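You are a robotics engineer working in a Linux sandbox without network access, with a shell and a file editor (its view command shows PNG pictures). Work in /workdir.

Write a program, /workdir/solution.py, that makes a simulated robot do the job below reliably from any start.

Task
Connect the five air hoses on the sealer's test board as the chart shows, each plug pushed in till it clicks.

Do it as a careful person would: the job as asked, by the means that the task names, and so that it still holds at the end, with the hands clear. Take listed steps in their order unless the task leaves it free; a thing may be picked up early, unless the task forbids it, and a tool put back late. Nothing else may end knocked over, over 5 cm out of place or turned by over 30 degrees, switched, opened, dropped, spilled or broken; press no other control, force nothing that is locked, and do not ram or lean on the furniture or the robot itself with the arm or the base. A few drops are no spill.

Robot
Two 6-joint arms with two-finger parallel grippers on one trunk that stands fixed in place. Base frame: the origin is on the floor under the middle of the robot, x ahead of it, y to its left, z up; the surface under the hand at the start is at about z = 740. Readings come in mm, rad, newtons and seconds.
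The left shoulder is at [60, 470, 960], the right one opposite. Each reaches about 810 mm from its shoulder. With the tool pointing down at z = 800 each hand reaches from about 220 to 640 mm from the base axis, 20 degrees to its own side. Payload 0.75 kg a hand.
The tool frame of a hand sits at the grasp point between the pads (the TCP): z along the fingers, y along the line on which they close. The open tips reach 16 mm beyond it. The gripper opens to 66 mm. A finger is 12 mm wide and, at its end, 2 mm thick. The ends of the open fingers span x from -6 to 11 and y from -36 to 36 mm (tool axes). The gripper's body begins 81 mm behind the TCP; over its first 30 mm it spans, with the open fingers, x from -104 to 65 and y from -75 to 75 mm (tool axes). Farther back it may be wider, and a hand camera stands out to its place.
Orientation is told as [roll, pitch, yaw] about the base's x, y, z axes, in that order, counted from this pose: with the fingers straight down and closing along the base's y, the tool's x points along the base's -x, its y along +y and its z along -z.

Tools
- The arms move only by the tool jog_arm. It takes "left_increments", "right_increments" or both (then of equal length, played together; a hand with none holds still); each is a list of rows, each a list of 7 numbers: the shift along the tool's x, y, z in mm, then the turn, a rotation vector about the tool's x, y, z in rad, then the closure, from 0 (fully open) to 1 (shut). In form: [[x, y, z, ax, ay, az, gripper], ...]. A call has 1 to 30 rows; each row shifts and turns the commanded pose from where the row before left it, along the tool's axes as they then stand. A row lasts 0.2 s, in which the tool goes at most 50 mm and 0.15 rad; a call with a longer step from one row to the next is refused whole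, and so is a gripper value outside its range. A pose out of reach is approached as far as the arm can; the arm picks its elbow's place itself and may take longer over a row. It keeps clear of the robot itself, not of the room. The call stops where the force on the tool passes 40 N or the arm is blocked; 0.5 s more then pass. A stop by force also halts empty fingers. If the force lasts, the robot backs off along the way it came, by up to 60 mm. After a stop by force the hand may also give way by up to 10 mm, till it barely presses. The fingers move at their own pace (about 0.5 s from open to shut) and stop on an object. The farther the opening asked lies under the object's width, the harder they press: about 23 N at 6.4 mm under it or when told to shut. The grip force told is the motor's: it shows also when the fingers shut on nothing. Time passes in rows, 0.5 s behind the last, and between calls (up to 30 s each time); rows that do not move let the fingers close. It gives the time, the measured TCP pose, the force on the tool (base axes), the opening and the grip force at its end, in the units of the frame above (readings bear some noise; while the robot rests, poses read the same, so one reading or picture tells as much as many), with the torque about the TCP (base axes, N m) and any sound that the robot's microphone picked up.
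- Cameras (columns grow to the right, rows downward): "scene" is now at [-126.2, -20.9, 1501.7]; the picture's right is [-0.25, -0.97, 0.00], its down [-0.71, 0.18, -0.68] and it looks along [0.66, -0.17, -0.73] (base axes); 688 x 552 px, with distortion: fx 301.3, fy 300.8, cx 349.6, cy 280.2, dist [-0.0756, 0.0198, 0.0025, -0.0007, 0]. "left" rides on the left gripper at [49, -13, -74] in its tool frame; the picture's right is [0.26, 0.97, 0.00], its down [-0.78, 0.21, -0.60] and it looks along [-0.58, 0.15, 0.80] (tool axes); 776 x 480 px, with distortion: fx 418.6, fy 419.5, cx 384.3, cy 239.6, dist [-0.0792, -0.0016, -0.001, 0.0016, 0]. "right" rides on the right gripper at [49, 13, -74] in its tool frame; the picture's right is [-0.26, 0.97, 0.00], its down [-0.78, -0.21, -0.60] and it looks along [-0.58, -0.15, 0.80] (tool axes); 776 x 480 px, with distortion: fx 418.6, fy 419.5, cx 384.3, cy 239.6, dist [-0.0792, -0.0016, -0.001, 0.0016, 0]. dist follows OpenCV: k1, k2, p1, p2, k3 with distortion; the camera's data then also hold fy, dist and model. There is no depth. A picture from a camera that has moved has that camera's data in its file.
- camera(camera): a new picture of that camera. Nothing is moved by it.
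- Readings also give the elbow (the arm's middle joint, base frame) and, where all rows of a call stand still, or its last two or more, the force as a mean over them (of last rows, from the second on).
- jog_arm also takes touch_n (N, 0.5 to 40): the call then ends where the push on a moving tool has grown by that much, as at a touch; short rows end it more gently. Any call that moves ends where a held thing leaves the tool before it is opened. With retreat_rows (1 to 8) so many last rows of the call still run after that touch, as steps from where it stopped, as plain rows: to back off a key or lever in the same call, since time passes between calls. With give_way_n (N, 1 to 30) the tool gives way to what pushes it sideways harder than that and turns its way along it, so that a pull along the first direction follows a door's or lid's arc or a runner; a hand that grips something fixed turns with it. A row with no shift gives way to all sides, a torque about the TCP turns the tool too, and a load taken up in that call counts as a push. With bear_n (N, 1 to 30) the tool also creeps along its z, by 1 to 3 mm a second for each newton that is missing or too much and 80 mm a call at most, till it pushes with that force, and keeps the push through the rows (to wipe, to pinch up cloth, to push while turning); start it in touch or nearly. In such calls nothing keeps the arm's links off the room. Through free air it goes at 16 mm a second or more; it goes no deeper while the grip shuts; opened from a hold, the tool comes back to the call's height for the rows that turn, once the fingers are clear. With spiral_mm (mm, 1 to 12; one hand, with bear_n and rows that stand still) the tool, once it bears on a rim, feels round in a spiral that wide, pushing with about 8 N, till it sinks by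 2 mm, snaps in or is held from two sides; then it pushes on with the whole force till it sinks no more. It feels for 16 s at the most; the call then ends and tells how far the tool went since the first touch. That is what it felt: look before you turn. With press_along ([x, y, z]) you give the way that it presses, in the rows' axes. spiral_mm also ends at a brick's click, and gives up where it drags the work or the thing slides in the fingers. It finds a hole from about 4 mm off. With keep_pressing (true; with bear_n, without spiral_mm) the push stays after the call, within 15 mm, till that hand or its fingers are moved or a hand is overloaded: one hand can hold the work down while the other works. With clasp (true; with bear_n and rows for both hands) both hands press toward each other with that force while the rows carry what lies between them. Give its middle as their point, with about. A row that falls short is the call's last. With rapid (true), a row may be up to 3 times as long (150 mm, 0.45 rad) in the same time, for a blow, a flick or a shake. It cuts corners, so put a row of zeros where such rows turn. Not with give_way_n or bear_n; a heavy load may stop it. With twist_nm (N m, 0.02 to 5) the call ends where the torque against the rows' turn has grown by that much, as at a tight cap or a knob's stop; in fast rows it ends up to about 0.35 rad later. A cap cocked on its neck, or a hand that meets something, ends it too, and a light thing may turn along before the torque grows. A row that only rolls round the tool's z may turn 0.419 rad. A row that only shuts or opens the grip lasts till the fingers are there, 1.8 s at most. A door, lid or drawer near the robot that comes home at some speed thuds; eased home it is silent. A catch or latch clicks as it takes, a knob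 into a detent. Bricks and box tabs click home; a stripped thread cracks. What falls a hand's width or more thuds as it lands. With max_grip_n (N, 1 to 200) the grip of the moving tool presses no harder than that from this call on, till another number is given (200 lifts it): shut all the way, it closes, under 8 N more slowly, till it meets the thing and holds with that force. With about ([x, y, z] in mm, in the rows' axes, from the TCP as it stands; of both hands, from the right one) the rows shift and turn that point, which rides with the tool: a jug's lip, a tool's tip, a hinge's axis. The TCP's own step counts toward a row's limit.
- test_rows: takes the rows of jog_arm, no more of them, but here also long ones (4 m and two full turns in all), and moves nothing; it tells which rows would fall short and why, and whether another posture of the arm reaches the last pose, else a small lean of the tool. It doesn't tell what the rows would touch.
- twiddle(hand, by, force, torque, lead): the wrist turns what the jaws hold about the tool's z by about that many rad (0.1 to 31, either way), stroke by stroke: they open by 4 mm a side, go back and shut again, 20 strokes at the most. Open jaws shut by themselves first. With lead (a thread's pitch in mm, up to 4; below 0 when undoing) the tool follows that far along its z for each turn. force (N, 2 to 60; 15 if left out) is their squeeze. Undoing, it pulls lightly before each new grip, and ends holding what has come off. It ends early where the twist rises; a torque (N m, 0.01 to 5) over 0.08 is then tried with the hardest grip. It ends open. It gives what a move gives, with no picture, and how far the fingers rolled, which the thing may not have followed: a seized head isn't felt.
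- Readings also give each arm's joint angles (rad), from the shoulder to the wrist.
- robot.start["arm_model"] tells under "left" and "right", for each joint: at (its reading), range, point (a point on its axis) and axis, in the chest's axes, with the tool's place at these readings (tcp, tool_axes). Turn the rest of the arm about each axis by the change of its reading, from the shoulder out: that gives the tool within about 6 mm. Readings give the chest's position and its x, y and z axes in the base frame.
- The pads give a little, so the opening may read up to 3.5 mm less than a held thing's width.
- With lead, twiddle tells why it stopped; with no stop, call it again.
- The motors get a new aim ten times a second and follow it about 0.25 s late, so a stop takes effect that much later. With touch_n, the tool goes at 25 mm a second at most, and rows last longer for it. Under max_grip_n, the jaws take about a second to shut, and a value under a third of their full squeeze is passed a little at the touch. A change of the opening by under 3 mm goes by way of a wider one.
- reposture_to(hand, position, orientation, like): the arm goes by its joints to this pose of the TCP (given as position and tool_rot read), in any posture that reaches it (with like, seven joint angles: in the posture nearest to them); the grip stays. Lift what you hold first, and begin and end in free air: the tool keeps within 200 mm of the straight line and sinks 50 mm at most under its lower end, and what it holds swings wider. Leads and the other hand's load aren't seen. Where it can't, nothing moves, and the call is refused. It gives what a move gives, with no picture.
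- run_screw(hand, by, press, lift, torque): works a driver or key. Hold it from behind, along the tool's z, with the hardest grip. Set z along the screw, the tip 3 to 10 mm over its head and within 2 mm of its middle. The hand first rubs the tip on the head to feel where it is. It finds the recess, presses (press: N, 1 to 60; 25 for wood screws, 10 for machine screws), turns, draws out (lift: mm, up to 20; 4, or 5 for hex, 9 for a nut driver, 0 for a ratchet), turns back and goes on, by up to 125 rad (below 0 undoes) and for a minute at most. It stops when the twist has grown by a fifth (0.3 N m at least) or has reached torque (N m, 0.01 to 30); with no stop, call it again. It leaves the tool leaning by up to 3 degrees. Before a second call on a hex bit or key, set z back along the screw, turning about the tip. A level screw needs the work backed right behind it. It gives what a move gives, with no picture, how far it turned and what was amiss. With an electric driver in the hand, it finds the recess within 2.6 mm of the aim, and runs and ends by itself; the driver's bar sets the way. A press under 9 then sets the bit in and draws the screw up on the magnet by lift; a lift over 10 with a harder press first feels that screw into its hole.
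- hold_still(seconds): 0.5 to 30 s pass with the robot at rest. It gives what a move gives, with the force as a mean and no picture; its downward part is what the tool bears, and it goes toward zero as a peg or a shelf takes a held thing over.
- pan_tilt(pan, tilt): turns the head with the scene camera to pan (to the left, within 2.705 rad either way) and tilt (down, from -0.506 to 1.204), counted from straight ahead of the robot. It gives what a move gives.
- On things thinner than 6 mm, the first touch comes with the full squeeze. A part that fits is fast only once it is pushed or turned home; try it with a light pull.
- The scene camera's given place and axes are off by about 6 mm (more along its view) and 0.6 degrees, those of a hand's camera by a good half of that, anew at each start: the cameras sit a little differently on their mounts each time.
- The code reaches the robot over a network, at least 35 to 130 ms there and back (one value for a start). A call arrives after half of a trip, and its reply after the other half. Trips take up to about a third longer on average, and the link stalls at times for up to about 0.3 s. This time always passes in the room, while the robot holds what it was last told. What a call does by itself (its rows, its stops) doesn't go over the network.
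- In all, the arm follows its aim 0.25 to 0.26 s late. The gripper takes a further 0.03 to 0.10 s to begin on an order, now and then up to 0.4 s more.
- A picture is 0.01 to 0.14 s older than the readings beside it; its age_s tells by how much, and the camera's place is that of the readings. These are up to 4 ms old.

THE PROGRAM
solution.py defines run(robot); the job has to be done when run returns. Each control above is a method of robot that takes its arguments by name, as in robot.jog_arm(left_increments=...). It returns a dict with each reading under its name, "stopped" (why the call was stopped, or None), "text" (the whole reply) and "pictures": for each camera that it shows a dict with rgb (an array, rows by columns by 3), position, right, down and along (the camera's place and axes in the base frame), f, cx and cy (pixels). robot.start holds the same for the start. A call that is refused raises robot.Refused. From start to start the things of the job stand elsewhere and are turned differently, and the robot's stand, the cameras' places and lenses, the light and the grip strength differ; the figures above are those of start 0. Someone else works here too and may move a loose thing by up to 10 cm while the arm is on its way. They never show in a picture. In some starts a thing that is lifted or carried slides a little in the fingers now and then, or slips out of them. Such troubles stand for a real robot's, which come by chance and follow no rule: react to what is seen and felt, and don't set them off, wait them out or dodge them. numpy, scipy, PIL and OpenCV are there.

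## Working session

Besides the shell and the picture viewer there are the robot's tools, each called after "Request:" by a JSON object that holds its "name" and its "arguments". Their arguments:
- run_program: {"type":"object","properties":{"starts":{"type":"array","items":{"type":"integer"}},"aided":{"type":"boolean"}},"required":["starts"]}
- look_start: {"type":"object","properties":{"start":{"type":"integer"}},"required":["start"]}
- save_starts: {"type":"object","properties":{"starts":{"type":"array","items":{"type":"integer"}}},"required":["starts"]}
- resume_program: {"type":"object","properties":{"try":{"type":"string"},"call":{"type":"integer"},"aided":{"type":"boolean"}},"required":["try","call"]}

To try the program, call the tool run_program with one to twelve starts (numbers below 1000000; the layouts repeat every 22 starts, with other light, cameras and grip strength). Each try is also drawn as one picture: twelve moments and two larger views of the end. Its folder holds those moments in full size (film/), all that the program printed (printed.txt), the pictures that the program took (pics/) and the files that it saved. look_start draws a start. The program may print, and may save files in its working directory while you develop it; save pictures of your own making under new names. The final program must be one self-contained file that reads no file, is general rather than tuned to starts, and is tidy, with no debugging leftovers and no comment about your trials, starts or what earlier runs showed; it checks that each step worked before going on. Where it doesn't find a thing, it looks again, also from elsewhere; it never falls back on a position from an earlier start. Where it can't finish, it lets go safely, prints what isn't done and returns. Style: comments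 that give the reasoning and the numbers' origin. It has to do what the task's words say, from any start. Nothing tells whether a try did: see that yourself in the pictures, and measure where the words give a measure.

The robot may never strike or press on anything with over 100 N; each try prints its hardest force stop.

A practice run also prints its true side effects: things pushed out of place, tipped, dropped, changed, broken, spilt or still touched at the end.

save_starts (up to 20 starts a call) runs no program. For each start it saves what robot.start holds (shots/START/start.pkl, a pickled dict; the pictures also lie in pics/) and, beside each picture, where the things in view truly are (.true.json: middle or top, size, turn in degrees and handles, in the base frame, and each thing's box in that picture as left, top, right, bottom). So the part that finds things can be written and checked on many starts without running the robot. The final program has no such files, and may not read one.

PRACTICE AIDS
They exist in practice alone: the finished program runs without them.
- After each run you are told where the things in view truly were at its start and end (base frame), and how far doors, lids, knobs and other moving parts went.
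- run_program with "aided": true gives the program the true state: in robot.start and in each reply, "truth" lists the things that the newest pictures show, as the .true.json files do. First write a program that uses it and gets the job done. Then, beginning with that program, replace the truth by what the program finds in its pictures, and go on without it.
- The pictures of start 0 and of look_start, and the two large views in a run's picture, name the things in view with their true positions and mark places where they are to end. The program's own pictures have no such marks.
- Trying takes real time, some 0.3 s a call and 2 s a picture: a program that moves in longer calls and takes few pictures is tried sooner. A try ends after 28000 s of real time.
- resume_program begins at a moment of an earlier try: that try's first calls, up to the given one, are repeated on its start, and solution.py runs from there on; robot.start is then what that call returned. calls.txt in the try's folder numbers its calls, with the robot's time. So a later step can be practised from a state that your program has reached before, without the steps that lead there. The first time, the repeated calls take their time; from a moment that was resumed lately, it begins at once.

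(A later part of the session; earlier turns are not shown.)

```bash
cd /workdir/dev && cat src/i_job.py
```

```text
# ---------------------------------------------------------------------------
# The job.
# ---------------------------------------------------------------------------

Hose = namedtuple("Hose", "colour sockets length")
# The chart's five lines, with each hose's free length.  The valve end goes in first,
# so that the other end stays on the open table; inner sockets come before outer ones.
CHART = (Hose("black", ("valve P", "regulator OUT"), 252),
         Hose("blue", ("valve A", "kicker UP"), 312),
         Hose("green", ("valve D", "gate OPEN"), 312),
         Hose("red", ("valve B", "kicker DOWN"), 312),
         Hose("yellow", ("valve C", "gate SHUT"), 312))

# Views of the board that calibrate the right arm (the left one's are mirrored):
# y on the board, distance, pitch and heading.  They span the postures of the job.
CALIBRATION_VIEWS = ((-110, 300, -10, 15), (-90, 220, -20, -75), (-60, 200, 10, -30),
                     (-80, 210, 35, 0), (-120, 210, 30, 60), (-80, 200, 0, 90), (-60, 220, -30, 75))
MOST_PUSH = 20.0   # N; the click takes about 10
ATTEMPTS = 6       # grasps for one socket, before the other hoses get their turn


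class Job:
    def __init__(self, robot):
        self.link = Link(robot)
        self.arms = [Arm(self.link, side) for side in SIDES]
        self.arm = None     # the arm that is out over the table; the other one is parked
        self.bench = None
        self.clutter = np.full(MAP.shape[:2], 0.08, np.float32)   # 1 where something lies

    # -- getting about --

    def park(self, arm):
        home = postures(arm.side, pose(DOWN, SHOULDERS[arm.side] + [290, 0, 50]))[0]
        path = self.bench and self.bench.route(arm, home)
        arm.follow(path or list(np.linspace(arm.joints, home, 5)[1:]), 0.8)
        arm.take_aim()

    def travel(self, arm, joints, via=(), tether=None):
        if self.arm not in (arm, None):
            self.park(self.arm)
        self.arm = arm
        path = self.bench.route(arm, joints, via, tether) or self.bench.route(arm, joints)
        if not path:
            raise Mishap("no clear way for the arm")
        arm.follow(path, 1.0 if arm.hold is None else 0.8)
        # A lag far beyond friction's means that the robot has cut the aim short somewhere.
        lag = arm.aim_joints - arm.joints - FRICTION_LEADS.mean(0)
        LOG('  travel', arm.side, len(path), np.round(joints / DEG), 'lag', np.round(1e3 * lag))
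        if not arm.aim_known or np.abs(lag[[0, 1, 2, 4]]).max() > 0.04:
            arm.take_aim()
            arm.follow([joints], 0.5)

    def look(self, arm, colour=None):
        """A picture from the empty hand; it also notes where other hoses lie."""
        view = arm.look()
        places = apply(self.bench.board, MAP + HOSE_RADIUS * EZ)
        pixels = view.project(places)
        logs = log_colours(view, pixels)
        coded = np.clip(128 + 50 * logs, 0, 255).astype(np.uint8)
        odd = norm(coded - cv2.medianBlur(coded, 31).astype(float)) > 50 * 0.4
        if colour:
            odd &= likeness(logs, colour) < 0.5
        seen = view.shows(pixels) & (unit(view.frame[:3, 3] - places)[..., 2] > 0.6)
        self.clutter[seen] = odd[seen]
        return view

    # -- finding the board and calibrating the arms on it --

    def prepare(self):
        for arm in self.arms:
            self.park(arm)
        board = find_board(self.link.picture("scene"))
        for pan in (0.0, -0.3, 0.3):
            if board is None:
                self.link.call("pan_tilt", pan=pan, tilt=0.85)
                board = find_board(self.link.picture("scene"))
        if board is None:
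            raise Mishap("the test board was not found")
        LOG('board', board[:3, 3])
        self.bench = Bench(board)
        for arm in self.arms:
            self.calibrate(arm)

    def sight_board(self, arm, view):
        """Fits the board in a hand's picture and learns from it; gives the fit or None."""
        joints, board = arm.joints, self.bench.board

        def camera(errors):
            return arm.tool_at(joints, errors) @ arm.mount(errors)

        slopes = arm.slopes(camera)
        cov = 1.5 * slopes @ arm.error_cov @ slopes.T + spread(0.4 * DEG, 2)
        fit = Fit(view, board_edges, inverse(view.frame) @ board, cov, np.eye(4)).run()
        LOG('  ', SHOW('board', view, fit), 'board', fit.share, int(fit.support), fit.step[:3] / DEG, fit.step[3:])
        if fit.share < 0.35 or fit.support < 60:
            return None
        arm.learn(camera, board @ inverse(fit.frame), 4 * fit.cov + spread(0.05 * DEG, 0.3))
        view.frame = camera(arm.errors)
        return fit

    def calibrate(self, arm):
        """The readings are off by degrees, so the arm's errors are found by looking at the board."""
        sense, views = SIDES[arm.side], []
        for y, distance, pitch, heading in 2 * CALIBRATION_VIEWS:
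            target = apply(self.bench.board, [-20, sense * y, 40])
            joints = viewpoint(self.bench, arm, target, distance, pitch * DEG, sense * heading * DEG)
            if joints is not None and len(arm.sightings) < len(CALIBRATION_VIEWS):
                self.travel(arm, joints)
                views.append(self.look(arm))
                self.sight_board(arm, views[-1])
        if len(arm.sightings) < 4:
            raise Mishap(f"the {arm.side} camera does not find the board")
        view = views[0]
        view.rgb, view.open[:] = finger_silhouette(views), 1
        fit = Fit(view, lambda eye: finger_edges(FULL_OPENING, eye), inverse(arm.mount()),
                  spread(0.2 * DEG, 1.5), np.eye(4)).run()
        if fit.share > 0.4:
            arm.learn(arm.mount, inverse(fit.frame), 4 * fit.cov + spread(0.1 * DEG, 0.4))
        LOG(SHOW('fingers', view, fit), 'fingers', fit.share, fit.step[3:], arm.errors / np.r_[[DEG] * 8, [1] * 6, [DEG] * 3, 1, 1, 1])

    # -- finding and grasping a plug --

    def search(self, colour, near, planner, shunned):
        """Looks over the table, outward from `near`, till it sees a plug that can be grasped.

        Plugs at the `shunned` places have resisted before; others are preferred."""
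        unseen = apply(self.bench.board, MAP[20::25, 20::25].reshape(-1, 3) + 12 * EZ)
        unseen = unseen[self.bench.gaps(unseen) > 2]
        around = 25 * np.array([EX, -EX, EY, -EY])
        best, patience = None, 4
        while len(unseen) and patience:
            target = unseen[np.argmin(norm(unseen - near))]
            unseen = unseen[norm(unseen - target) > 45]
            # The arm on the target's side looks; within 120 mm of the middle, the one that is out.
            arm = min(self.arms, key=lambda a: SIDES[a.side] * target[1] - 240 * (a is self.arm))
            joints = viewpoint(self.bench, arm, target, 310, -20 * DEG)
            if joints is None:
                continue
            self.travel(arm, joints)
            if arm.jaws != FULL_OPENING:
                arm.set_jaws(FULL_OPENING)
            view = self.look(arm, colour)
            unseen = unseen[[not (view.shows(view.project(place + around)).all()
                                  and in_plain_sight(view, self.bench, place)) for place in unseen]]
            fits = loose_plugs(view, self.bench, colour)
            LOG(' ', SHOW('search ' + colour, view, *fits), 'search', np.round(target[:2]), [(np.round(f.pose[:3, 3]), np.round(f.pose[:3, 2], 1), round(f.share, 2)) for f in fits])
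            for fit in fits:
                grasp = planner.grasp(fit.pose)
                near = apply(fit.pose, -300 * EZ)   # its other end, should this one not do
                if grasp:
                    doubt = (3 * sum(norm(fit.pose[:3, 3] - place) < 20 for place in shunned)
                             + 40 * max(0, 0.48 - fit.share))
                    cost = grasp.cost + doubt + norm(fit.pose[:3, 3] - planner.mouth) / 150
                    if best is None or cost < best.cost:
                        best = grasp._replace(cost=cost)
                    if not doubt:
                        patience = 1
            patience -= best is not None
        if best is None:
            raise Mishap(f"no {colour} plug found that can be grasped")
        return best

    def hover(self, colour, grasp, planner):
        """Goes over the plug and looks again: someone may have moved it.  Gives the grasp."""
        for last in (False, False, True):
            arm, joints = grasp.arm, hover_posture(self.bench, grasp)
            LOG(' pick', arm.side, colour, grasp.plug[:3, 3], grasp.plug[:3, 2], 'slant', grasp.slant / DEG, 'lean', grasp.lean / DEG, 'bite', grasp.bite, 'cost', grasp.cost)
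            arm.jaws = LOOK_OPENING
            self.travel(arm, joints)
            view = self.look(arm, colour)
            fit = fit_loose_plug(view, self.bench, colour, grasp.plug, 6)
            LOG('  ', SHOW('plug ' + colour, view, fit), 'plug', fit.share, fit.found, fit.pose[:3, 3], fit.pose[:3, 2] / DEG)
            if not fit.found:
                raise Mishap(f"the {colour} plug does not lie where it was seen")
            turned = fit.pose[:3, 2] @ grasp.plug[:3, 2] < np.cos((30 if last else 14) * DEG)
            grasp = grasp._replace(plug=fit.pose)
            if not turned and hover_posture(self.bench, grasp) is not None:
                return grasp
            grasp = planner.grasp(fit.pose)
            if grasp is None:
                break
        raise Mishap(f"no grasp suits the {colour} plug")

    def pick(self, colour, grasp):
        arm = grasp.arm
        tool = grasp_pose(self.bench, grasp.plug, grasp.slant, grasp.lean)[0]
        arm.jaws = GRASP_OPENING
        arm.follow(arm.straight(backed(tool, 28)), 0.5)
        view = arm.look()
        fit = fit_plug(view, colour, grasp.plug, spread([0.1, 0.08, 0.001], [2, 2.5, 2.5]))
        LOG('  ', SHOW('close ' + colour, view, fit), 'close', fit.share, fit.found, fit.pose[:3, 3], fit.pose[:3, 2] / DEG)
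        if not fit.found:
            raise Mishap(f"the {colour} plug is no longer under the hand")
        tool, bite = grasp_pose(self.bench, fit.pose, grasp.slant, grasp.lean)
        for distance in (19, 9):
            arm.creep(backed(tool, distance))
        # A leaning hand stands on one finger; a light push lets it sink as the jaws shut.
        arm.creep(backed(tool, bite - FULL_BITE + 0.3), push=0)
        LOG('   down', (inverse(arm.tool) @ fit.pose)[:3, 3], planned_hold(grasp.slant)[:3, 3], self.link.readings[arm.side + '_force'])
        arm.set_jaws(16, 12, 0)   # by stages, so that the plug is nudged to the middle first
        LOG('   shut', arm.opening, self.link.readings[arm.side + '_finger_force'], self.link.readings[arm.side + '_force'])
        arm.hold = planned_hold(grasp.slant)
        self.check_grip(arm, colour)
        arm.follow(arm.straight(backed(tool, 35)), 0.3)
        self.sight_held_plug(arm, colour, arm.look())

    def check_grip(self, arm, colour):
        if arm.opening < 9:   # the sleeve reads 12.5 to 13, ferrule, stem and hose less than 9
            arm.hold = None
            raise Mishap(f"the {colour} plug is not in the fingers")

    def sight_held_plug(self, arm, colour, view):
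        """Measures how the plug sits in the fingers: it may slide and pivot there."""
        self.check_grip(arm, colour)
        for scale in (1, 2.5):
            cov = spread([0.025, 0.09 * scale, 0.001], [1.5 * scale, 0.7, 2.5 * scale])
            fit = fit_plug(view, colour, arm.tool @ arm.hold, cov, ANY_CHANGE)
            if fit.found and fit.share > 0.35:
                break
        if fit.found:
            arm.hold = inverse(arm.tool) @ fit.pose
        LOG('  ', SHOW('held ' + colour, view, fit), 'held', fit.share, fit.found, 'w', arm.opening, arm.hold[:3, 3], slant_of(arm.hold) / DEG)
        if not fit.found:
            raise Mishap(f"the {colour} plug is not seen in the fingers")

    def let_go(self, arm, way):
        arm.set_jaws(GRASP_OPENING)
        arm.hold = None
        path = arm.straight(arm.tool @ pose(None, way))
        least = min(0, self.bench.room(arm, arm.joints, GRASP_OPENING)) - 1
        arm.follow(list(itertools.takewhile(
            lambda joints: self.bench.room(arm, joints, GRASP_OPENING) > least, path)), 0.4)

    def lay_down(self, arm, planner, other_end, tether):
        """Lays the held plug on the table; gives its place."""
        self.check_grip(arm, "held")
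        found = planner.resting_pose(arm, other_end, tether[1] if tether else np.inf, self.clutter)
        if found is None:
            raise Mishap("no place to lay the plug down")
        tool, above = found
        LOG(' lay', (tool @ arm.hold)[:3, 3], (tool @ arm.hold)[:3, 2])
        self.travel(arm, above, tether=tether)
        arm.follow(arm.straight(shifted(tool, 8 * EZ)), 0.4)
        arm.creep(tool, push=0.3)
        self.let_go(arm, HOVER * TOWARD_CAMERA)
        return tool[:3, 3]

    # -- inserting --

    def sight_socket(self, arm, colour, socket):
        """Measures the held plug and the socket in one picture; gives the socket's mouth."""
        view = arm.look()
        fit = self.sight_board(arm, view)
        self.sight_held_plug(arm, colour, view)
        return apply(view.frame @ fit.frame if fit else self.bench.board, SOCKETS[socket])

    def push_home(self, arm, mouth, heading):
        """Pushes straight down, some 2 N harder at each step; tells whether the plug clicked."""
        def depth():
            return mouth[2] - apply(arm.tool @ arm.hold, PLUG_TIP * EZ)[2]

        push, heard = 0.0, ""
        for _ in range(25):
            push, heard = arm.creep(over_mouth(mouth, heading, arm.hold, -depth() - 2), max(push, 0) + 1)
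            LOG('    push', apply(arm.tool @ arm.hold, PLUG_TIP * EZ) - mouth, push, arm.opening, heard)
            # On the collar's rim the tip seems 2 mm deep at the most, as the pads give.
            on_rim = push > 5.5 and depth() < 3.2
            if on_rim or push > MOST_PUSH or depth() > SEAT_DEPTH + 4 or arm.opening < 9 or "snap" in heard:
                break
        reached, tool = depth(), arm.tool
        if reached > SEAT_DEPTH - 2 or "snap" in heard:   # a light pull shows whether it is fast
            arm.creep(shifted(tool, EZ), push=-5)
            LOG('    pull', reached - depth())
        arm.creep(arm.tool, push=0)
        return "snap" in heard and reached - depth() < 2.5

    def insert(self, arm, colour, socket, heading):
        """Inserts the held plug, beginning before the socket; tells whether it is home."""
        mouth = self.sight_socket(arm, colour, socket)
        arm.creep(over_mouth(mouth, heading, arm.hold, 17))
        # The camera is least sure of distance, so later tries aim nearer and farther.
        for beyond in (0, 0, -2.5, 2.5):
            if not firmly_held(arm):
                break
            arm.creep(over_mouth(mouth, heading, arm.hold, 10))
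            aim = self.sight_socket(arm, colour, socket) + beyond * about(2, heading)[:, 0]
            for height in (6.5, 4, 3, 2.5):
                arm.creep(over_mouth(aim, heading, arm.hold, height))
                miss = apply(arm.tool @ arm.hold, PLUG_TIP * EZ) - aim
                LOG('    over', miss)
                if height < 5 and norm(miss[:2]) < 1:
                    break
            if self.push_home(arm, aim, heading):
                return True
            mouth = self.sight_socket(arm, colour, socket)
            depth = mouth[2] - apply(arm.tool @ arm.hold, PLUG_TIP * EZ)[2]
            LOG('   MISS depth', depth)
            if depth > SEAT_DEPTH - 1 or (depth > 4 and self.push_home(arm, mouth, heading)):
                return True
            for _ in range(8):   # out again, straight and gently
                if apply(arm.tool @ arm.hold, PLUG_TIP * EZ)[2] < mouth[2] + 4:
                    arm.creep(shifted(arm.tool, 4 * EZ), push=-1 - max(depth, 0) / 2)
        return False

    def attach(self, hose, socket, near):
        """Brings a loose plug of the hose into the socket; gives a guess at its other end."""
        planner, shunned = Planner(self.bench, self.arms, socket), []
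        fixed = [apply(self.bench.board, SOCKETS[s]) for s in hose.sockets if s in self.bench.seated]
        # The bends over both plugs take up some 50 mm of the hose.
        tether = (fixed[0] + 20 * EZ, hose.length - 50) if fixed else None
        # Coming from the front keeps the hose off the other sockets.
        front = apply(self.bench.board, [PLATE[0][0] - 30, SOCKETS[socket][1], 0])
        for _ in range(ATTEMPTS):
            grasp = self.search(hose.colour, near, planner, shunned)
            arm, near = grasp.arm, grasp.plug[:3, 3]
            other_end = fixed[0] if fixed else apply(grasp.plug, -hose.length * EZ)
            shunned.append(near)
            try:
                grasp = self.hover(hose.colour, grasp, planner)
                arm = grasp.arm
                self.pick(hose.colour, grasp)
                entry = best_entry(entries(self.bench, arm, arm.hold, socket), arm.joints)
                if entry and firmly_held(arm):
                    LOG(' carry', socket, entry.heading / DEG, entry.cost)
                    self.travel(arm, entry.joints, [front], tether)
                    if self.insert(arm, hose.colour, socket, entry.heading):
                        self.let_go(arm, -50 * EZ)
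                        self.bench.add_plug(socket)
                        SAY('IN', socket, SHOW('in', arm.look()))
                        return other_end
            except Mishap as mishap:
                SAY('M', socket)
                LOG('MISHAP', mishap)
            try:
                if arm.hold is not None:
                    SAY('lay', socket)
                    near = self.lay_down(arm, planner, other_end, tether)
            except Mishap as mishap:
                SAY('M', socket)
                LOG('MISHAP', mishap)
            if arm.jaws == 0:
                near = arm.tool[:3, 3]
                self.let_go(arm, 40 * TOWARD_CAMERA)
        raise Mishap("too many attempts")

    def connect(self, hose):
        near = apply(self.bench.board, [-200, 0, 0])
        for socket in hose.sockets:
            if socket not in self.bench.seated:
                LOG('==', hose.colour, socket, self.link.readings['time_s'])
                other_end = self.attach(hose, socket, near)
                mouth = apply(self.bench.board, SOCKETS[socket])
                near = mouth + unit(other_end - mouth) * min(norm(other_end - mouth), hose.length - 40)

    def work(self):
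        self.prepare()
        for hose in 2 * CHART:   # a hose that gave trouble gets a second turn
            try:
                self.connect(hose)
            except Mishap as mishap:
                print(f"{hose.colour} hose: {mishap}")
                LOG('MISHAP', mishap)

    def finish(self):
        if self.arm is not None:
            self.park(self.arm)
        SHOW('end', self.link.picture('scene'))


def firmly_held(arm):
    """Whether the sleeve alone is between the pads, well within them and at a usable angle."""
    offset = inverse(arm.hold)[:3] @ np.r_[FINGER_TIP.mean(0), 1]   # the fingertips, from the plug
    bite = 5 * abs(np.cos(slant_of(arm.hold))) - offset[0]
    LOG('   firm', arm.opening, bite, offset[2])
    return (11.5 < arm.opening < 14 and bite > FIRM_BITE - 2 and abs(offset[2]) < 10
            and INSERTING_SLANTS[0] < slant_of(arm.hold) < INSERTING_SLANTS[1])


def run(robot):
    job = Job(robot)
    try:
        job.work()
    except Mishap as mishap:
        print(mishap)
    job.finish()
    seated = job.bench.seated if job.bench else set()
    missing = [f"{hose.colour} hose to {socket}"
               for hose in CHART for socket in hose.sockets if socket not in seated]
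    print("Not done: " + ", ".join(missing) if missing else "All five hoses are connected.")
```

```bash
cd /workdir && ls runs | tail -20 && ls runs/013_start1 | head -20 && ls runs/013_start1 | wc -l && nproc && cat dev/sec.sh && cat dev/lib.py && cat dev/mont.py
```

```text
002_start1
004_start0
005_start0
005_start22
006_start0
007_start0
008_start12
008_start15
008_start5
008_start8
009_start18
010_start0
011_start8
012_start0
013_start1
013_start10
013_start15
013_start3
013_start5
013_start8
calls.txt
d003_scene.jpg
d004_board.jpg
d004_fingers.jpg
d005_board.jpg
d006_board.jpg
d007_board.jpg
d008_board.jpg
d009_board.jpg
d010_board.jpg
d011_board.jpg
d011_fingers.jpg
d012_board.jpg
d013_board.jpg
d014_board.jpg
d015_board.jpg
d016_board.jpg
d017_board.jpg
d018_search_black.jpg
d019_search_black.jpg
211
2
#!/bin/sh
# sec.sh run pattern [n]: the n-th section of a log
awk -v p="$2" -v n="${3:-1}" '/^==/{on=($0~p)&&(++k==n)} on' /workdir/runs/$1/log.txt | grep -v "travel\|take_aim\|    over\|  shut \|  down " | sed 's/[][(),]//g;s/  */ /g' | cut -c1-170
import glob,os,pickle,json,time,sys
_d=os.path.dirname(os.path.abspath(__file__))
for _f in sorted(glob.glob(_d+'/src/*.py')): exec(compile(open(_f).read(),_f,'exec'))
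np.set_printoptions(precision=2,suppress=True,linewidth=170)
def rpypose(o,h): return pose(Rotation.from_euler('xyz',o[h+'_tool_rot']).as_matrix()@np.diag([-1.,1,-1]),o[h+'_position'])
def draw(view,*fits,mask=True):
    im=np.clip(view.rgb[...,::-1],0,255).astype(np.uint8).copy()
    if mask:
        cs,_=cv2.findContours(1-view.open,cv2.RETR_LIST,cv2.CHAIN_APPROX_NONE); cv2.drawContours(im,cs,-1,(255,0,255),1)
    for f in fits:
        if f is None: continue
        e,p,n,j,s=f._layout(f.step,0)
        if not len(e): continue
        off,tr,sh=f._measure(e,p,n,2)
        for q,o,t,v in zip(p,off,tr,sh):
            if v: cv2.circle(im,tuple(np.rint(q*8).astype(int)),7,(0,255,0) if t>0 and abs(o)<1 else (0,0,255),-1,cv2.LINE_AA,3)
    return im
def sheet(ims,cols,path='/workdir/tmp/a.png',sc=1):
    ims=[cv2.resize(i,None,fx=sc,fy=sc,interpolation=cv2.INTER_AREA) for i in ims]
    H=max(i.shape[0] for i in ims);W=max(i.shape[1] for i in ims)
    ims=[np.pad(i,((0,H-i.shape[0]),(0,W-i.shape[1]),(0,0))) for i in ims]
    while len(ims)%cols: ims.append(ims[0]*0)
    cv2.imwrite(path,np.vstack([np.hstack(ims[i:i+cols]) for i in range(0,len(ims),cols)]))
def LOG(*a): pass
def SHOW(*a): pass
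HK=[]
def HOOK(x): HK.append(x)
def loadpic(f):
    p=json.load(open(f[:-4]+'.json')); p['rgb']=cv2.imread(f)[...,::-1]; return View(p)
def records(run):
    R='/workdir/runs/%s/'%run; pics=sorted(glob.glob(R+'pics/*.png'),key=lambda f:int(os.path.basename(f).split('_')[0]))[3:]; f=open(R+'views.pkl','rb'); out=[]
    while True:
        try: r=pickle.load(f)
        except Exception: return out
        if r['n']>len(pics): continue
        r['file']=pics[r['n']-1]; r['run']=run; out.append(r)
def recview(r):
    v=loadpic(r['file']); v.frame=r['frame']; v.open=cv2.imdecode(r['mask'],0)
    b=Bench(r['board'])
    for s in r['seated']: b.add_plug(s)
    return v,b
LAY={0:(532,-130),1:(482,-80),2:(532,-80),3:(482,20),4:(532,-80),5:(532,-80),6:(482,20),7:(482,70),8:(582,-130),9:(482,-30),10:(482,-30),11:(482,-130),12:(532,-30),13:(532,-130),14:(532,-80),15:(482,70),16:(482,-80),17:(532,-80),18:(482,-30),19:(532,-30),20:(582,-130),21:(482,-80)}
def trueplugs(r,colour):
    off=r['board'][:3,3]-[*LAY[int(r['run'].split('start')[1].split('_')[0])%22],740]
    return [(np.array(t['centre'])+off,t.get('tilt',0)) for t in r['truth'] or [] if t['name']==colour+' hose plug']
def crop(v,x,txt,f=None,size=130,gain=1.0):
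    d=norm(x-v.frame[:3,3]); h=int(42*420/d)
    im=np.pad(draw(v,f,mask=False),((h,h),(h,h),(0,0))); u,w=np.clip(v.project(x).astype(int),0,[775,479]); c=cv2.resize(im[w:w+2*h,u:u+2*h],(size,size),interpolation=cv2.INTER_CUBIC)
    c=(255*(c/255.)**gain).astype(np.uint8); cv2.putText(c,txt,(1,11),0,.38,(0,255,255),1); return c
def trueposes(r,colour):
    off=r['board'][:3,3]-[*LAY[int(r['run'].split('start')[1].split('_')[0])%22],740]
    C=[np.array(c)+off for t in r['truth'] or [] if t['name']==colour+' air hose' for c in t['corners']]; out=[]
    for x,t in trueplugs(r,colour):
        c=min(C,key=lambda c:norm(c-x),default=None)
        out.append((x,unit(x-c) if c is not None and norm(x-c)<25 else None))
    return out
MK=[]
def MARK(x): MK[:]=sorted(x,key=lambda m:-m[1])
#!/usr/bin/env python
import sys,cv2,numpy as np,glob,os
# mont.py out cols scale files...
out,cols,sc=sys.argv[1],int(sys.argv[2]),float(sys.argv[3])
ims=[]
for f in sys.argv[4:]:
    im=cv2.imread(f); h,w=im.shape[:2]
    k=min(776/w,480/h)*sc
    im=cv2.resize(im,None,fx=k,fy=k,interpolation=cv2.INTER_AREA if k<1 else cv2.INTER_CUBIC)
    c=np.zeros((int(480*sc)+1,int(776*sc)+1,3),np.uint8); c[:im.shape[0],:im.shape[1]]=im
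    cv2.putText(c,os.path.basename(f)[:-4],(4,c.shape[0]-6),0,0.5,(0,255,255),1); ims.append(c)
while len(ims)%cols: ims.append(ims[0]*0)
cv2.imwrite(out,np.vstack([np.hstack(ims[i:i+cols]) for i in range(0,len(ims),cols)]))
```

```bash
cd /workdir && ls runs/013_start1 | grep -v "^d[0-9]" ; ls runs/013_start1/film; ls runs/013_start10 | grep -v "^d[0-9]"; for s in 1 3 5 8 10 15; do echo "--- $s"; grep -E "^==|^IN|MISHAP|^ lay|^ pick|MISS" runs/013_start$s/log.txt | sed 's/[][(),]//g;s/  */ /g' | cut -c1-110 | head -0; done; ls shots | head -30
```

```text
calls.txt
film
film.png
log.txt
pics
printed.txt
solution.py
views.pkl
00_0s.png
01_32s.png
02_109s.png
03_153s.png
04_223s.png
05_326s.png
06_505s.png
07_696s.png
08_858s.png
09_1010s.png
10_1252s.png
11_1341s.png
calls.txt
film
film.png
log.txt
pics
printed.txt
solution.py
views.pkl
--- 1
--- 3
--- 5
--- 8
--- 10
--- 15
0
1
10
11
12
13
14
15
16
17
18
19
2
20
21
22
23
3
30
4
5
6
7
8
9
```

View /workdir/runs/013_start1/film.png

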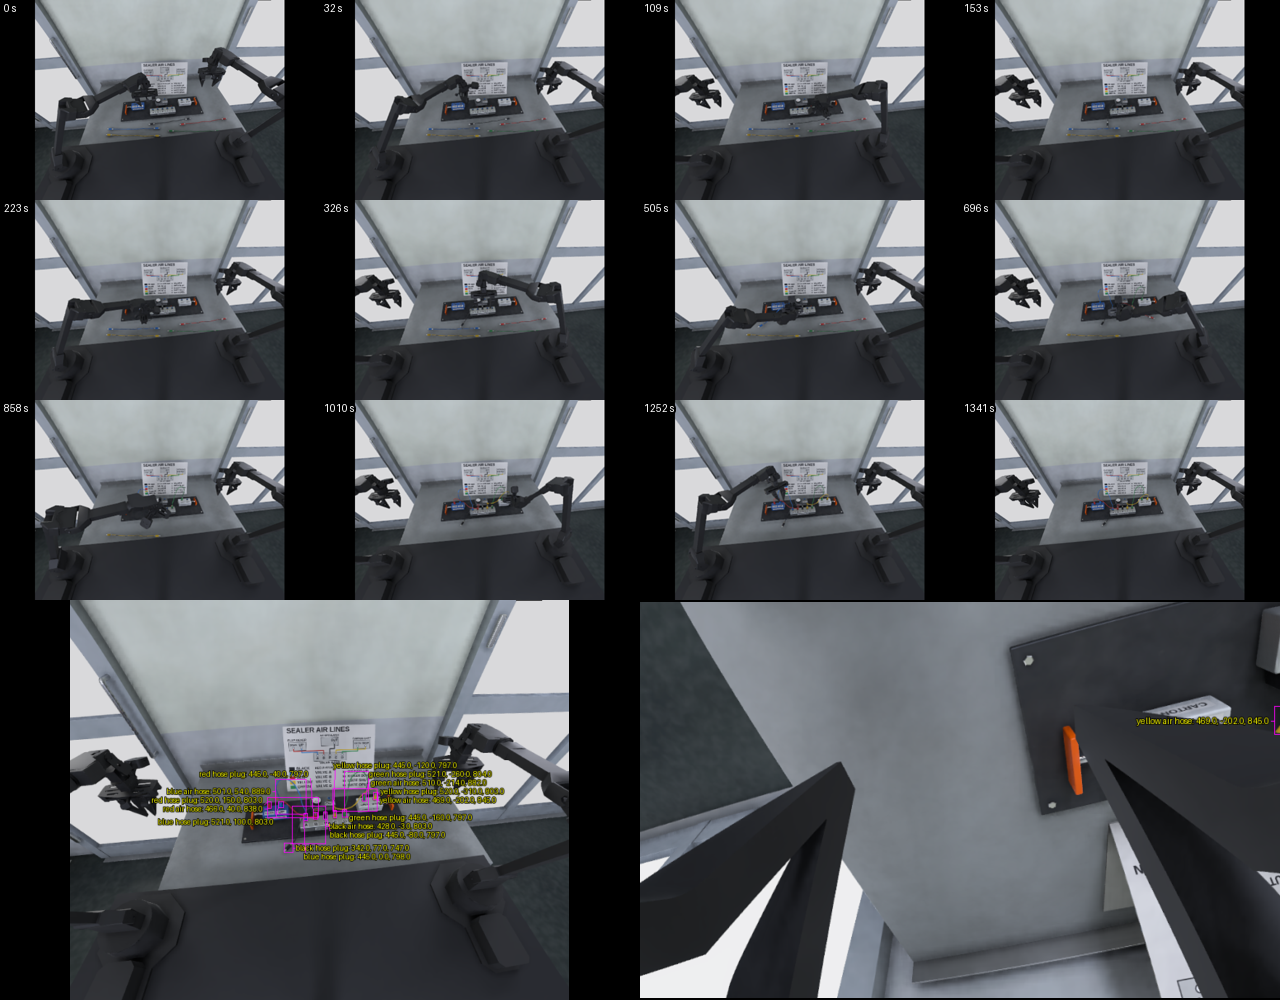

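```bash
cd /workdir && for s in 1 5; do echo "--- $s"; dev/sec.sh 013_start$s "OUT" 1 | grep -E "^==|^IN|MISHAP|^ lay|^ pick|MISS|carry| plug " | cut -c1-130; done; echo; for s in 1 3 5 8 10 15; do echo "--- $s"; grep -E "^==|^ lay|^ pick|carry" runs/013_start$s/log.txt | sed 's/[][(),]//g;s/  */ /g' | awk '/^==/{printf "\n%s %s: ", $2,$4} /pick/{printf "%s(%d,%d|%d s%d l%d) ", substr($2,1,1),$4,$5,atan2($8,$7)*57.3,$11,$13} /^ lay/{printf "LAY(%d,%d|%d) ",$2,$3,atan2($6,$5)*57.3} /carry/{printf "->%d ",$4}' | grep -v OUT | cut -c1-260; echo; done
```

```text
--- 1
== black regulator OUT 140.0
 pick left black 329.3 47.1 746.8 -1. 0.2 -0. slant 65.0 lean 0.0 bite 6.5 cost 8.14
 d029 plug 0.62 True 330.1 49.7 748.7 -55.5 6.5 -12.8
 lay 338.8 72.3 750.9 -0. 1. 0.
 pick left black 331.1 81.6 745.7 -0.8 0.6 -0. slant 65.0 lean 0.0 bite 6.5 cost 8.25
 d033 plug 0.62 True 332.1 81.1 746.6 -47.6 31.7 2.5
 pick left black 332.1 81.1 746.6 -0.8 0.6 0. slant 90.0 lean 0.0 bite 6.5 cost 6.52
 d034 plug 0.58 True 332.4 81.1 747.2 -47.6 31.5 -4.7
 lay 338.8 72.3 749. 0. 1. -0.
 pick right black 454.8 -96.7 824.3 0.6 -0.8 0.2 slant 57.0 lean 10.0 bite 5.24 cost 4.37
 d041 plug 0.15 False 476.4 -107.8 784.8 -47.9 31.3 3.3
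MISHAP the black plug does not lie where it was seen
 pick right black 333.4 86.5 751.3 -0.7 0.6 -0.3 slant 57.0 lean -10.0 bite 6.5 cost 8.23
 d046 plug 0.68 True 332.5 87.8 746.4 -44.4 36. -3.4
 pick left black 332.5 87.8 746.4 -0.8 0.6 -0.1 slant 65.0 lean 0.0 bite 6.5 cost 6.31
 d047 plug 0.62 True 333.3 89. 746.6 -44.4 36.2 1.4
 pick left black 333.3 89. 746.6 -0.8 0.6 0. slant 90.0 lean 0.0 bite 6.5 cost 6.51
 d048 plug 0.58 True 333.6 88.9 747.3 -44.2 36. -5.5
 lay 338.8 72.3 749. 0. 1. -0.
 pick right black 459.6 -102.3 827.3 -0.4 0.5 -0.8 slant 57.0 lean 0.0 bite 6.5 cost 5.86
 d055 plug 0.25 False 462.9 -157.6 787.5 14.5 -37.6 -40.7
MISHAP the black plug does not lie where it was seen
 pick right black 204.7 -449.6 758. -0. -0.9 -0.5 slant 57.0 lean -28.0 bite 6.5 cost 8.29
MISHAP no clear way for the arm
MISHAP too many attempts
--- 5
== black regulator OUT 138.9
 pick right black 407.3 -238.3 761. 0.1 -0.7 -0.8 slant 57.0 lean 0.0 bite 6.5 cost 3.61
 d030 plug 0.18 False 412.9 -252.2 757.5 5.9 43.6 -36.7
MISHAP the black plug does not lie where it was seen
 pick right black 414.7 -244.6 752. -0.8 -0.5 -0.3 slant 57.0 lean 0.0 bite 6.5 cost 6.87
 d037 plug 0.57 True 414.3 -244.6 751. 48.8 26.8 13.6
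 pick right black 414.3 -244.6 751. 0.9 0.5 0.2 slant 65.0 lean -10.0 bite 6.5 cost 7.5
 d038 plug 0.57 True 414.2 -244.6 750.1 -48.6 -27.3 -13.3
 pick right black 414.2 -244.6 750.1 -0.8 -0.5 -0.2 slant 57.0 lean 0.0 bite 6.5 cost 2.28
 d039 plug 0.57 True 414.4 -244.6 750.8 48.8 26.6 13.8
MISHAP no grasp suits the black plug
 pick right black 550.5 -344.5 777.8 0.3 -0.8 -0.5 slant 57.0 lean 0.0 bite 6.5 cost 9.7
 d045 plug 0.29 False 559. -350.6 764.4 1.6 -48.5 -30.5
MISHAP the black plug does not lie where it was seen
 pick right black 420. -249.8 759.3 -0.8 -0.1 -0.6 slant 57.0 lean 0.0 bite 6.5 cost 9.8
 d052 plug 0.55 True 415.1 -244.2 750.2 -45.5 -26.5 -22.6
 pick right black 415.1 -244.2 750.2 -0.8 -0.5 -0.4 slant 57.0 lean 0.0 bite 6.5 cost 2.24
 d053 plug 0.57 True 415.1 -244.3 749. 49.2 26.8 12.2
 pick right black 415.1 -244.3 749. 0.9 0.5 0.2 slant 65.0 lean -10.0 bite 6.4 cost 7.5
 d054 plug 0.55 True 414.3 -245. 749.3 -49. -27.3 -11.6
MISHAP no grasp suits the black plug
 pick right black 615. -384.8 773.6 0.4 -0.6 -0.7 slant 57.0 lean 20.0 bite 6.5 cost 10.78
 d060 plug 0.19 False 611.9 -359. 764.6 -0.1 45. -35.4
MISHAP the black plug does not lie where it was seen
 pick right black 506. -89.2 803.6 -0. 0.9 -0.5 slant 57.0 lean 0.0 bite 6.5 cost 6.72
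 d065 plug 0.29 False 505.8 -89.1 795. -7.8 39.2 -41.1
MISHAP the black plug does not lie where it was seen
MISHAP too many attempts

--- 1

black P: r(343,-278|-90 s57 l0) ->0 
blue A: l(289,-20|-95 s57 l0) ->0 
blue UP: l(344,255|119 s57 l0) ->0 
green D: r(254,-120|84 s65 l10) r(254,-121|84 s73 l10) ->0 
green OPEN: r(279,-375|-143 s57 l0) ->0 
red B: r(300,-221|90 s57 l0) ->0 
red DOWN: r(352,-304|-113 s90 l0) LAY(278,-107|-126) r(261,-164|180 s65 l0) LAY(278,-107|-126) r(264,-117|163 s65 l0) LAY(278,102|126) l(279,100|119 s57 l0) ->0 
yellow C: l(228,-16|-95 s57 l-20) LAY(293,-77|-90) r(292,-77|-90 s57 l0) ->0 
yellow SHUT: l(325,121|126 s65 l0) LAY(248,42|126) r(247,45|156 s65 l0) ->0 

--- 3

black P: r(318,-48|-95 s108 l0) l(318,-47|-95 s57 l0) ->0 
blue A: l(269,51|-90 s57 l0) ->0 
blue UP: l(307,354|126 s57 l0) ->0 
green D: r(243,-28|95 s57 l10) ->0 
green OPEN: r(302,-285|-126 s57 l0) ->0 
red B: r(437,-328|-116 s57 l0) ->10 
red DOWN: l(449,91|-116 s57 l0) r(424,-92|129 s57 l-10) l(450,46|110 s65 l10) r(423,-91|128 s57 l-10) l(438,93|-90 s57 l20) 
yellow C: r(225,46|-90 s90 l-10) LAY(335,-24|-90) l(337,-25|-90 s57 l0) ->0 
yellow SHUT: l(278,221|126 s57 l0) LAY(274,124|126) l(265,131|180 s65 l0) LAY(274,64|126) r(267,70|174 s65 l-10) r(266,69|174 s73 l-10) ->0 
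red DOWN: r(428,-88|161 s65 l-20) r(426,-89|156 s57 l-20) LAY(275,-55|-126) l(271,-59|-180 s73 l10) ->0 

--- 5

black P: r(361,109|101 s57 l0) r(360,106|101 s65 l0) ->0 
blue A: l(324,52|-131 s57 l0) ->0 
blue UP: l(494,290|84 s65 l0) l(493,288|90 s57 l0) ->0 
green D: r(320,-122|101 s57 l0) ->0 
green OPEN: r(393,-408|-108 s57 l0) r(394,-408|-108 s57 l0) ->0 
red B: r(355,-39|101 s57 l0) ->0 
red DOWN: r(423,-291|-113 s90 l0) LAY(325,-66|-126) r(312,-73|150 s57 l0) LAY(325,83|126) l(325,83|126 s73 l0) ->0 
yellow C: r(278,-81|-95 s57 l0) ->0 
yellow SHUT: l(371,119|135 s65 l0) LAY(340,83|126) l(341,85|156 s65 l0) LAY(385,113|90) l(384,121|126 s90 l0) LAY(340,53|126) r(332,66|163 s73 l-10) LAY(340,23|126) r(330,26|180 s73 l-10) ->0 

--- 8

black P: r(435,-205|-108 s73 l0) ->0 LAY(445,-181|-90) r(435,-185|-66 s57 l0) ->0 
blue A: r(405,-101|-95 s73 l0) ->0 
blue UP: l(447,206|126 s65 l0) ->-10 
green D: r(371,-177|101 s57 l0) ->0 
green OPEN: r(455,-465|-113 s57 l0) ->0 
red B: r(318,-169|90 s57 l0) ->0 
red DOWN: r(404,-321|-126 s65 l0) LAY(370,-121|-90) r(359,-125|150 s57 l0) LAY(385,119|90) l(387,105|119 s73 l0) ->0 
yellow C: r(350,-25|-90 s73 l0) ->0 
yellow SHUT: l(424,79|126 s90 l0) LAY(385,29|126) r(386,32|156 s73 l-10) ->0 

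--- 10

black P: r(353,63|90 s57 l0) ->0 
blue A: l(300,86|-90 s57 l0) ->0 
blue UP: l(321,309|116 s57 l0) ->0 
green D: r(289,-49|95 s57 l0) ->0 
green OPEN: r(344,-360|-126 s57 l0) ->0 
red B: r(224,-102|95 s65 l20) r(224,-101|95 s90 l20) LAY(346,5|90) r(350,3|90 s57 l0) ->0 
red DOWN: r(320,-232|-126 s65 l0) LAY(286,-114|-126) r(280,-121|180 s65 l0) r(280,-120|180 s90 l0) LAY(271,-54|-126) r(258,-72|156 s65 l0) LAY(286,95|126) l(284,92|122 s57 l0) ->0 
yellow C: l(245,75|-101 s57 l-10) ->-10 
yellow SHUT: l(364,196|113 s90 l0) LAY(346,125|90) r(339,143|148 s65 l-28) r(338,144|148 s73 l-28) l(340,144|150 s90 l0) LAY(286,65|126) r(277,75|180 s73 l-10) ->0 

--- 15

black P: l(321,-32|-90 s65 l0) ->0 
blue A: l(286,96|-90 s57 l0) ->0 
blue UP: l(302,389|126 s57 l0) ->0 
green D: r(295,32|95 s57 l0) ->0 
green OPEN: r(348,-258|-119 s57 l0) ->0 
red B: l(259,2|84 s73 l10) r(260,3|84 s57 l0) LAY(313,81|90) l(312,82|90 s57 l0) ->0 
red DOWN: r(322,-108|-135 s90 l0) LAY(269,-38|-126) l(266,-47|-163 s65 l0) ->0 
yellow C: l(220,357|90 s90 l20) r(216,2|-90 s90 l-10) LAY(314,-38|-90) l(315,-38|-90 s57 l0) ->0 
yellow SHUT: l(268,246|138 s65 l0) LAY(283,111|126) r(429,43|163 s73 l-28) l(271,117|-150 s65 l0) LAY(284,-98|-126) r(285,-96|-113 s57 l0) ->0 
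```

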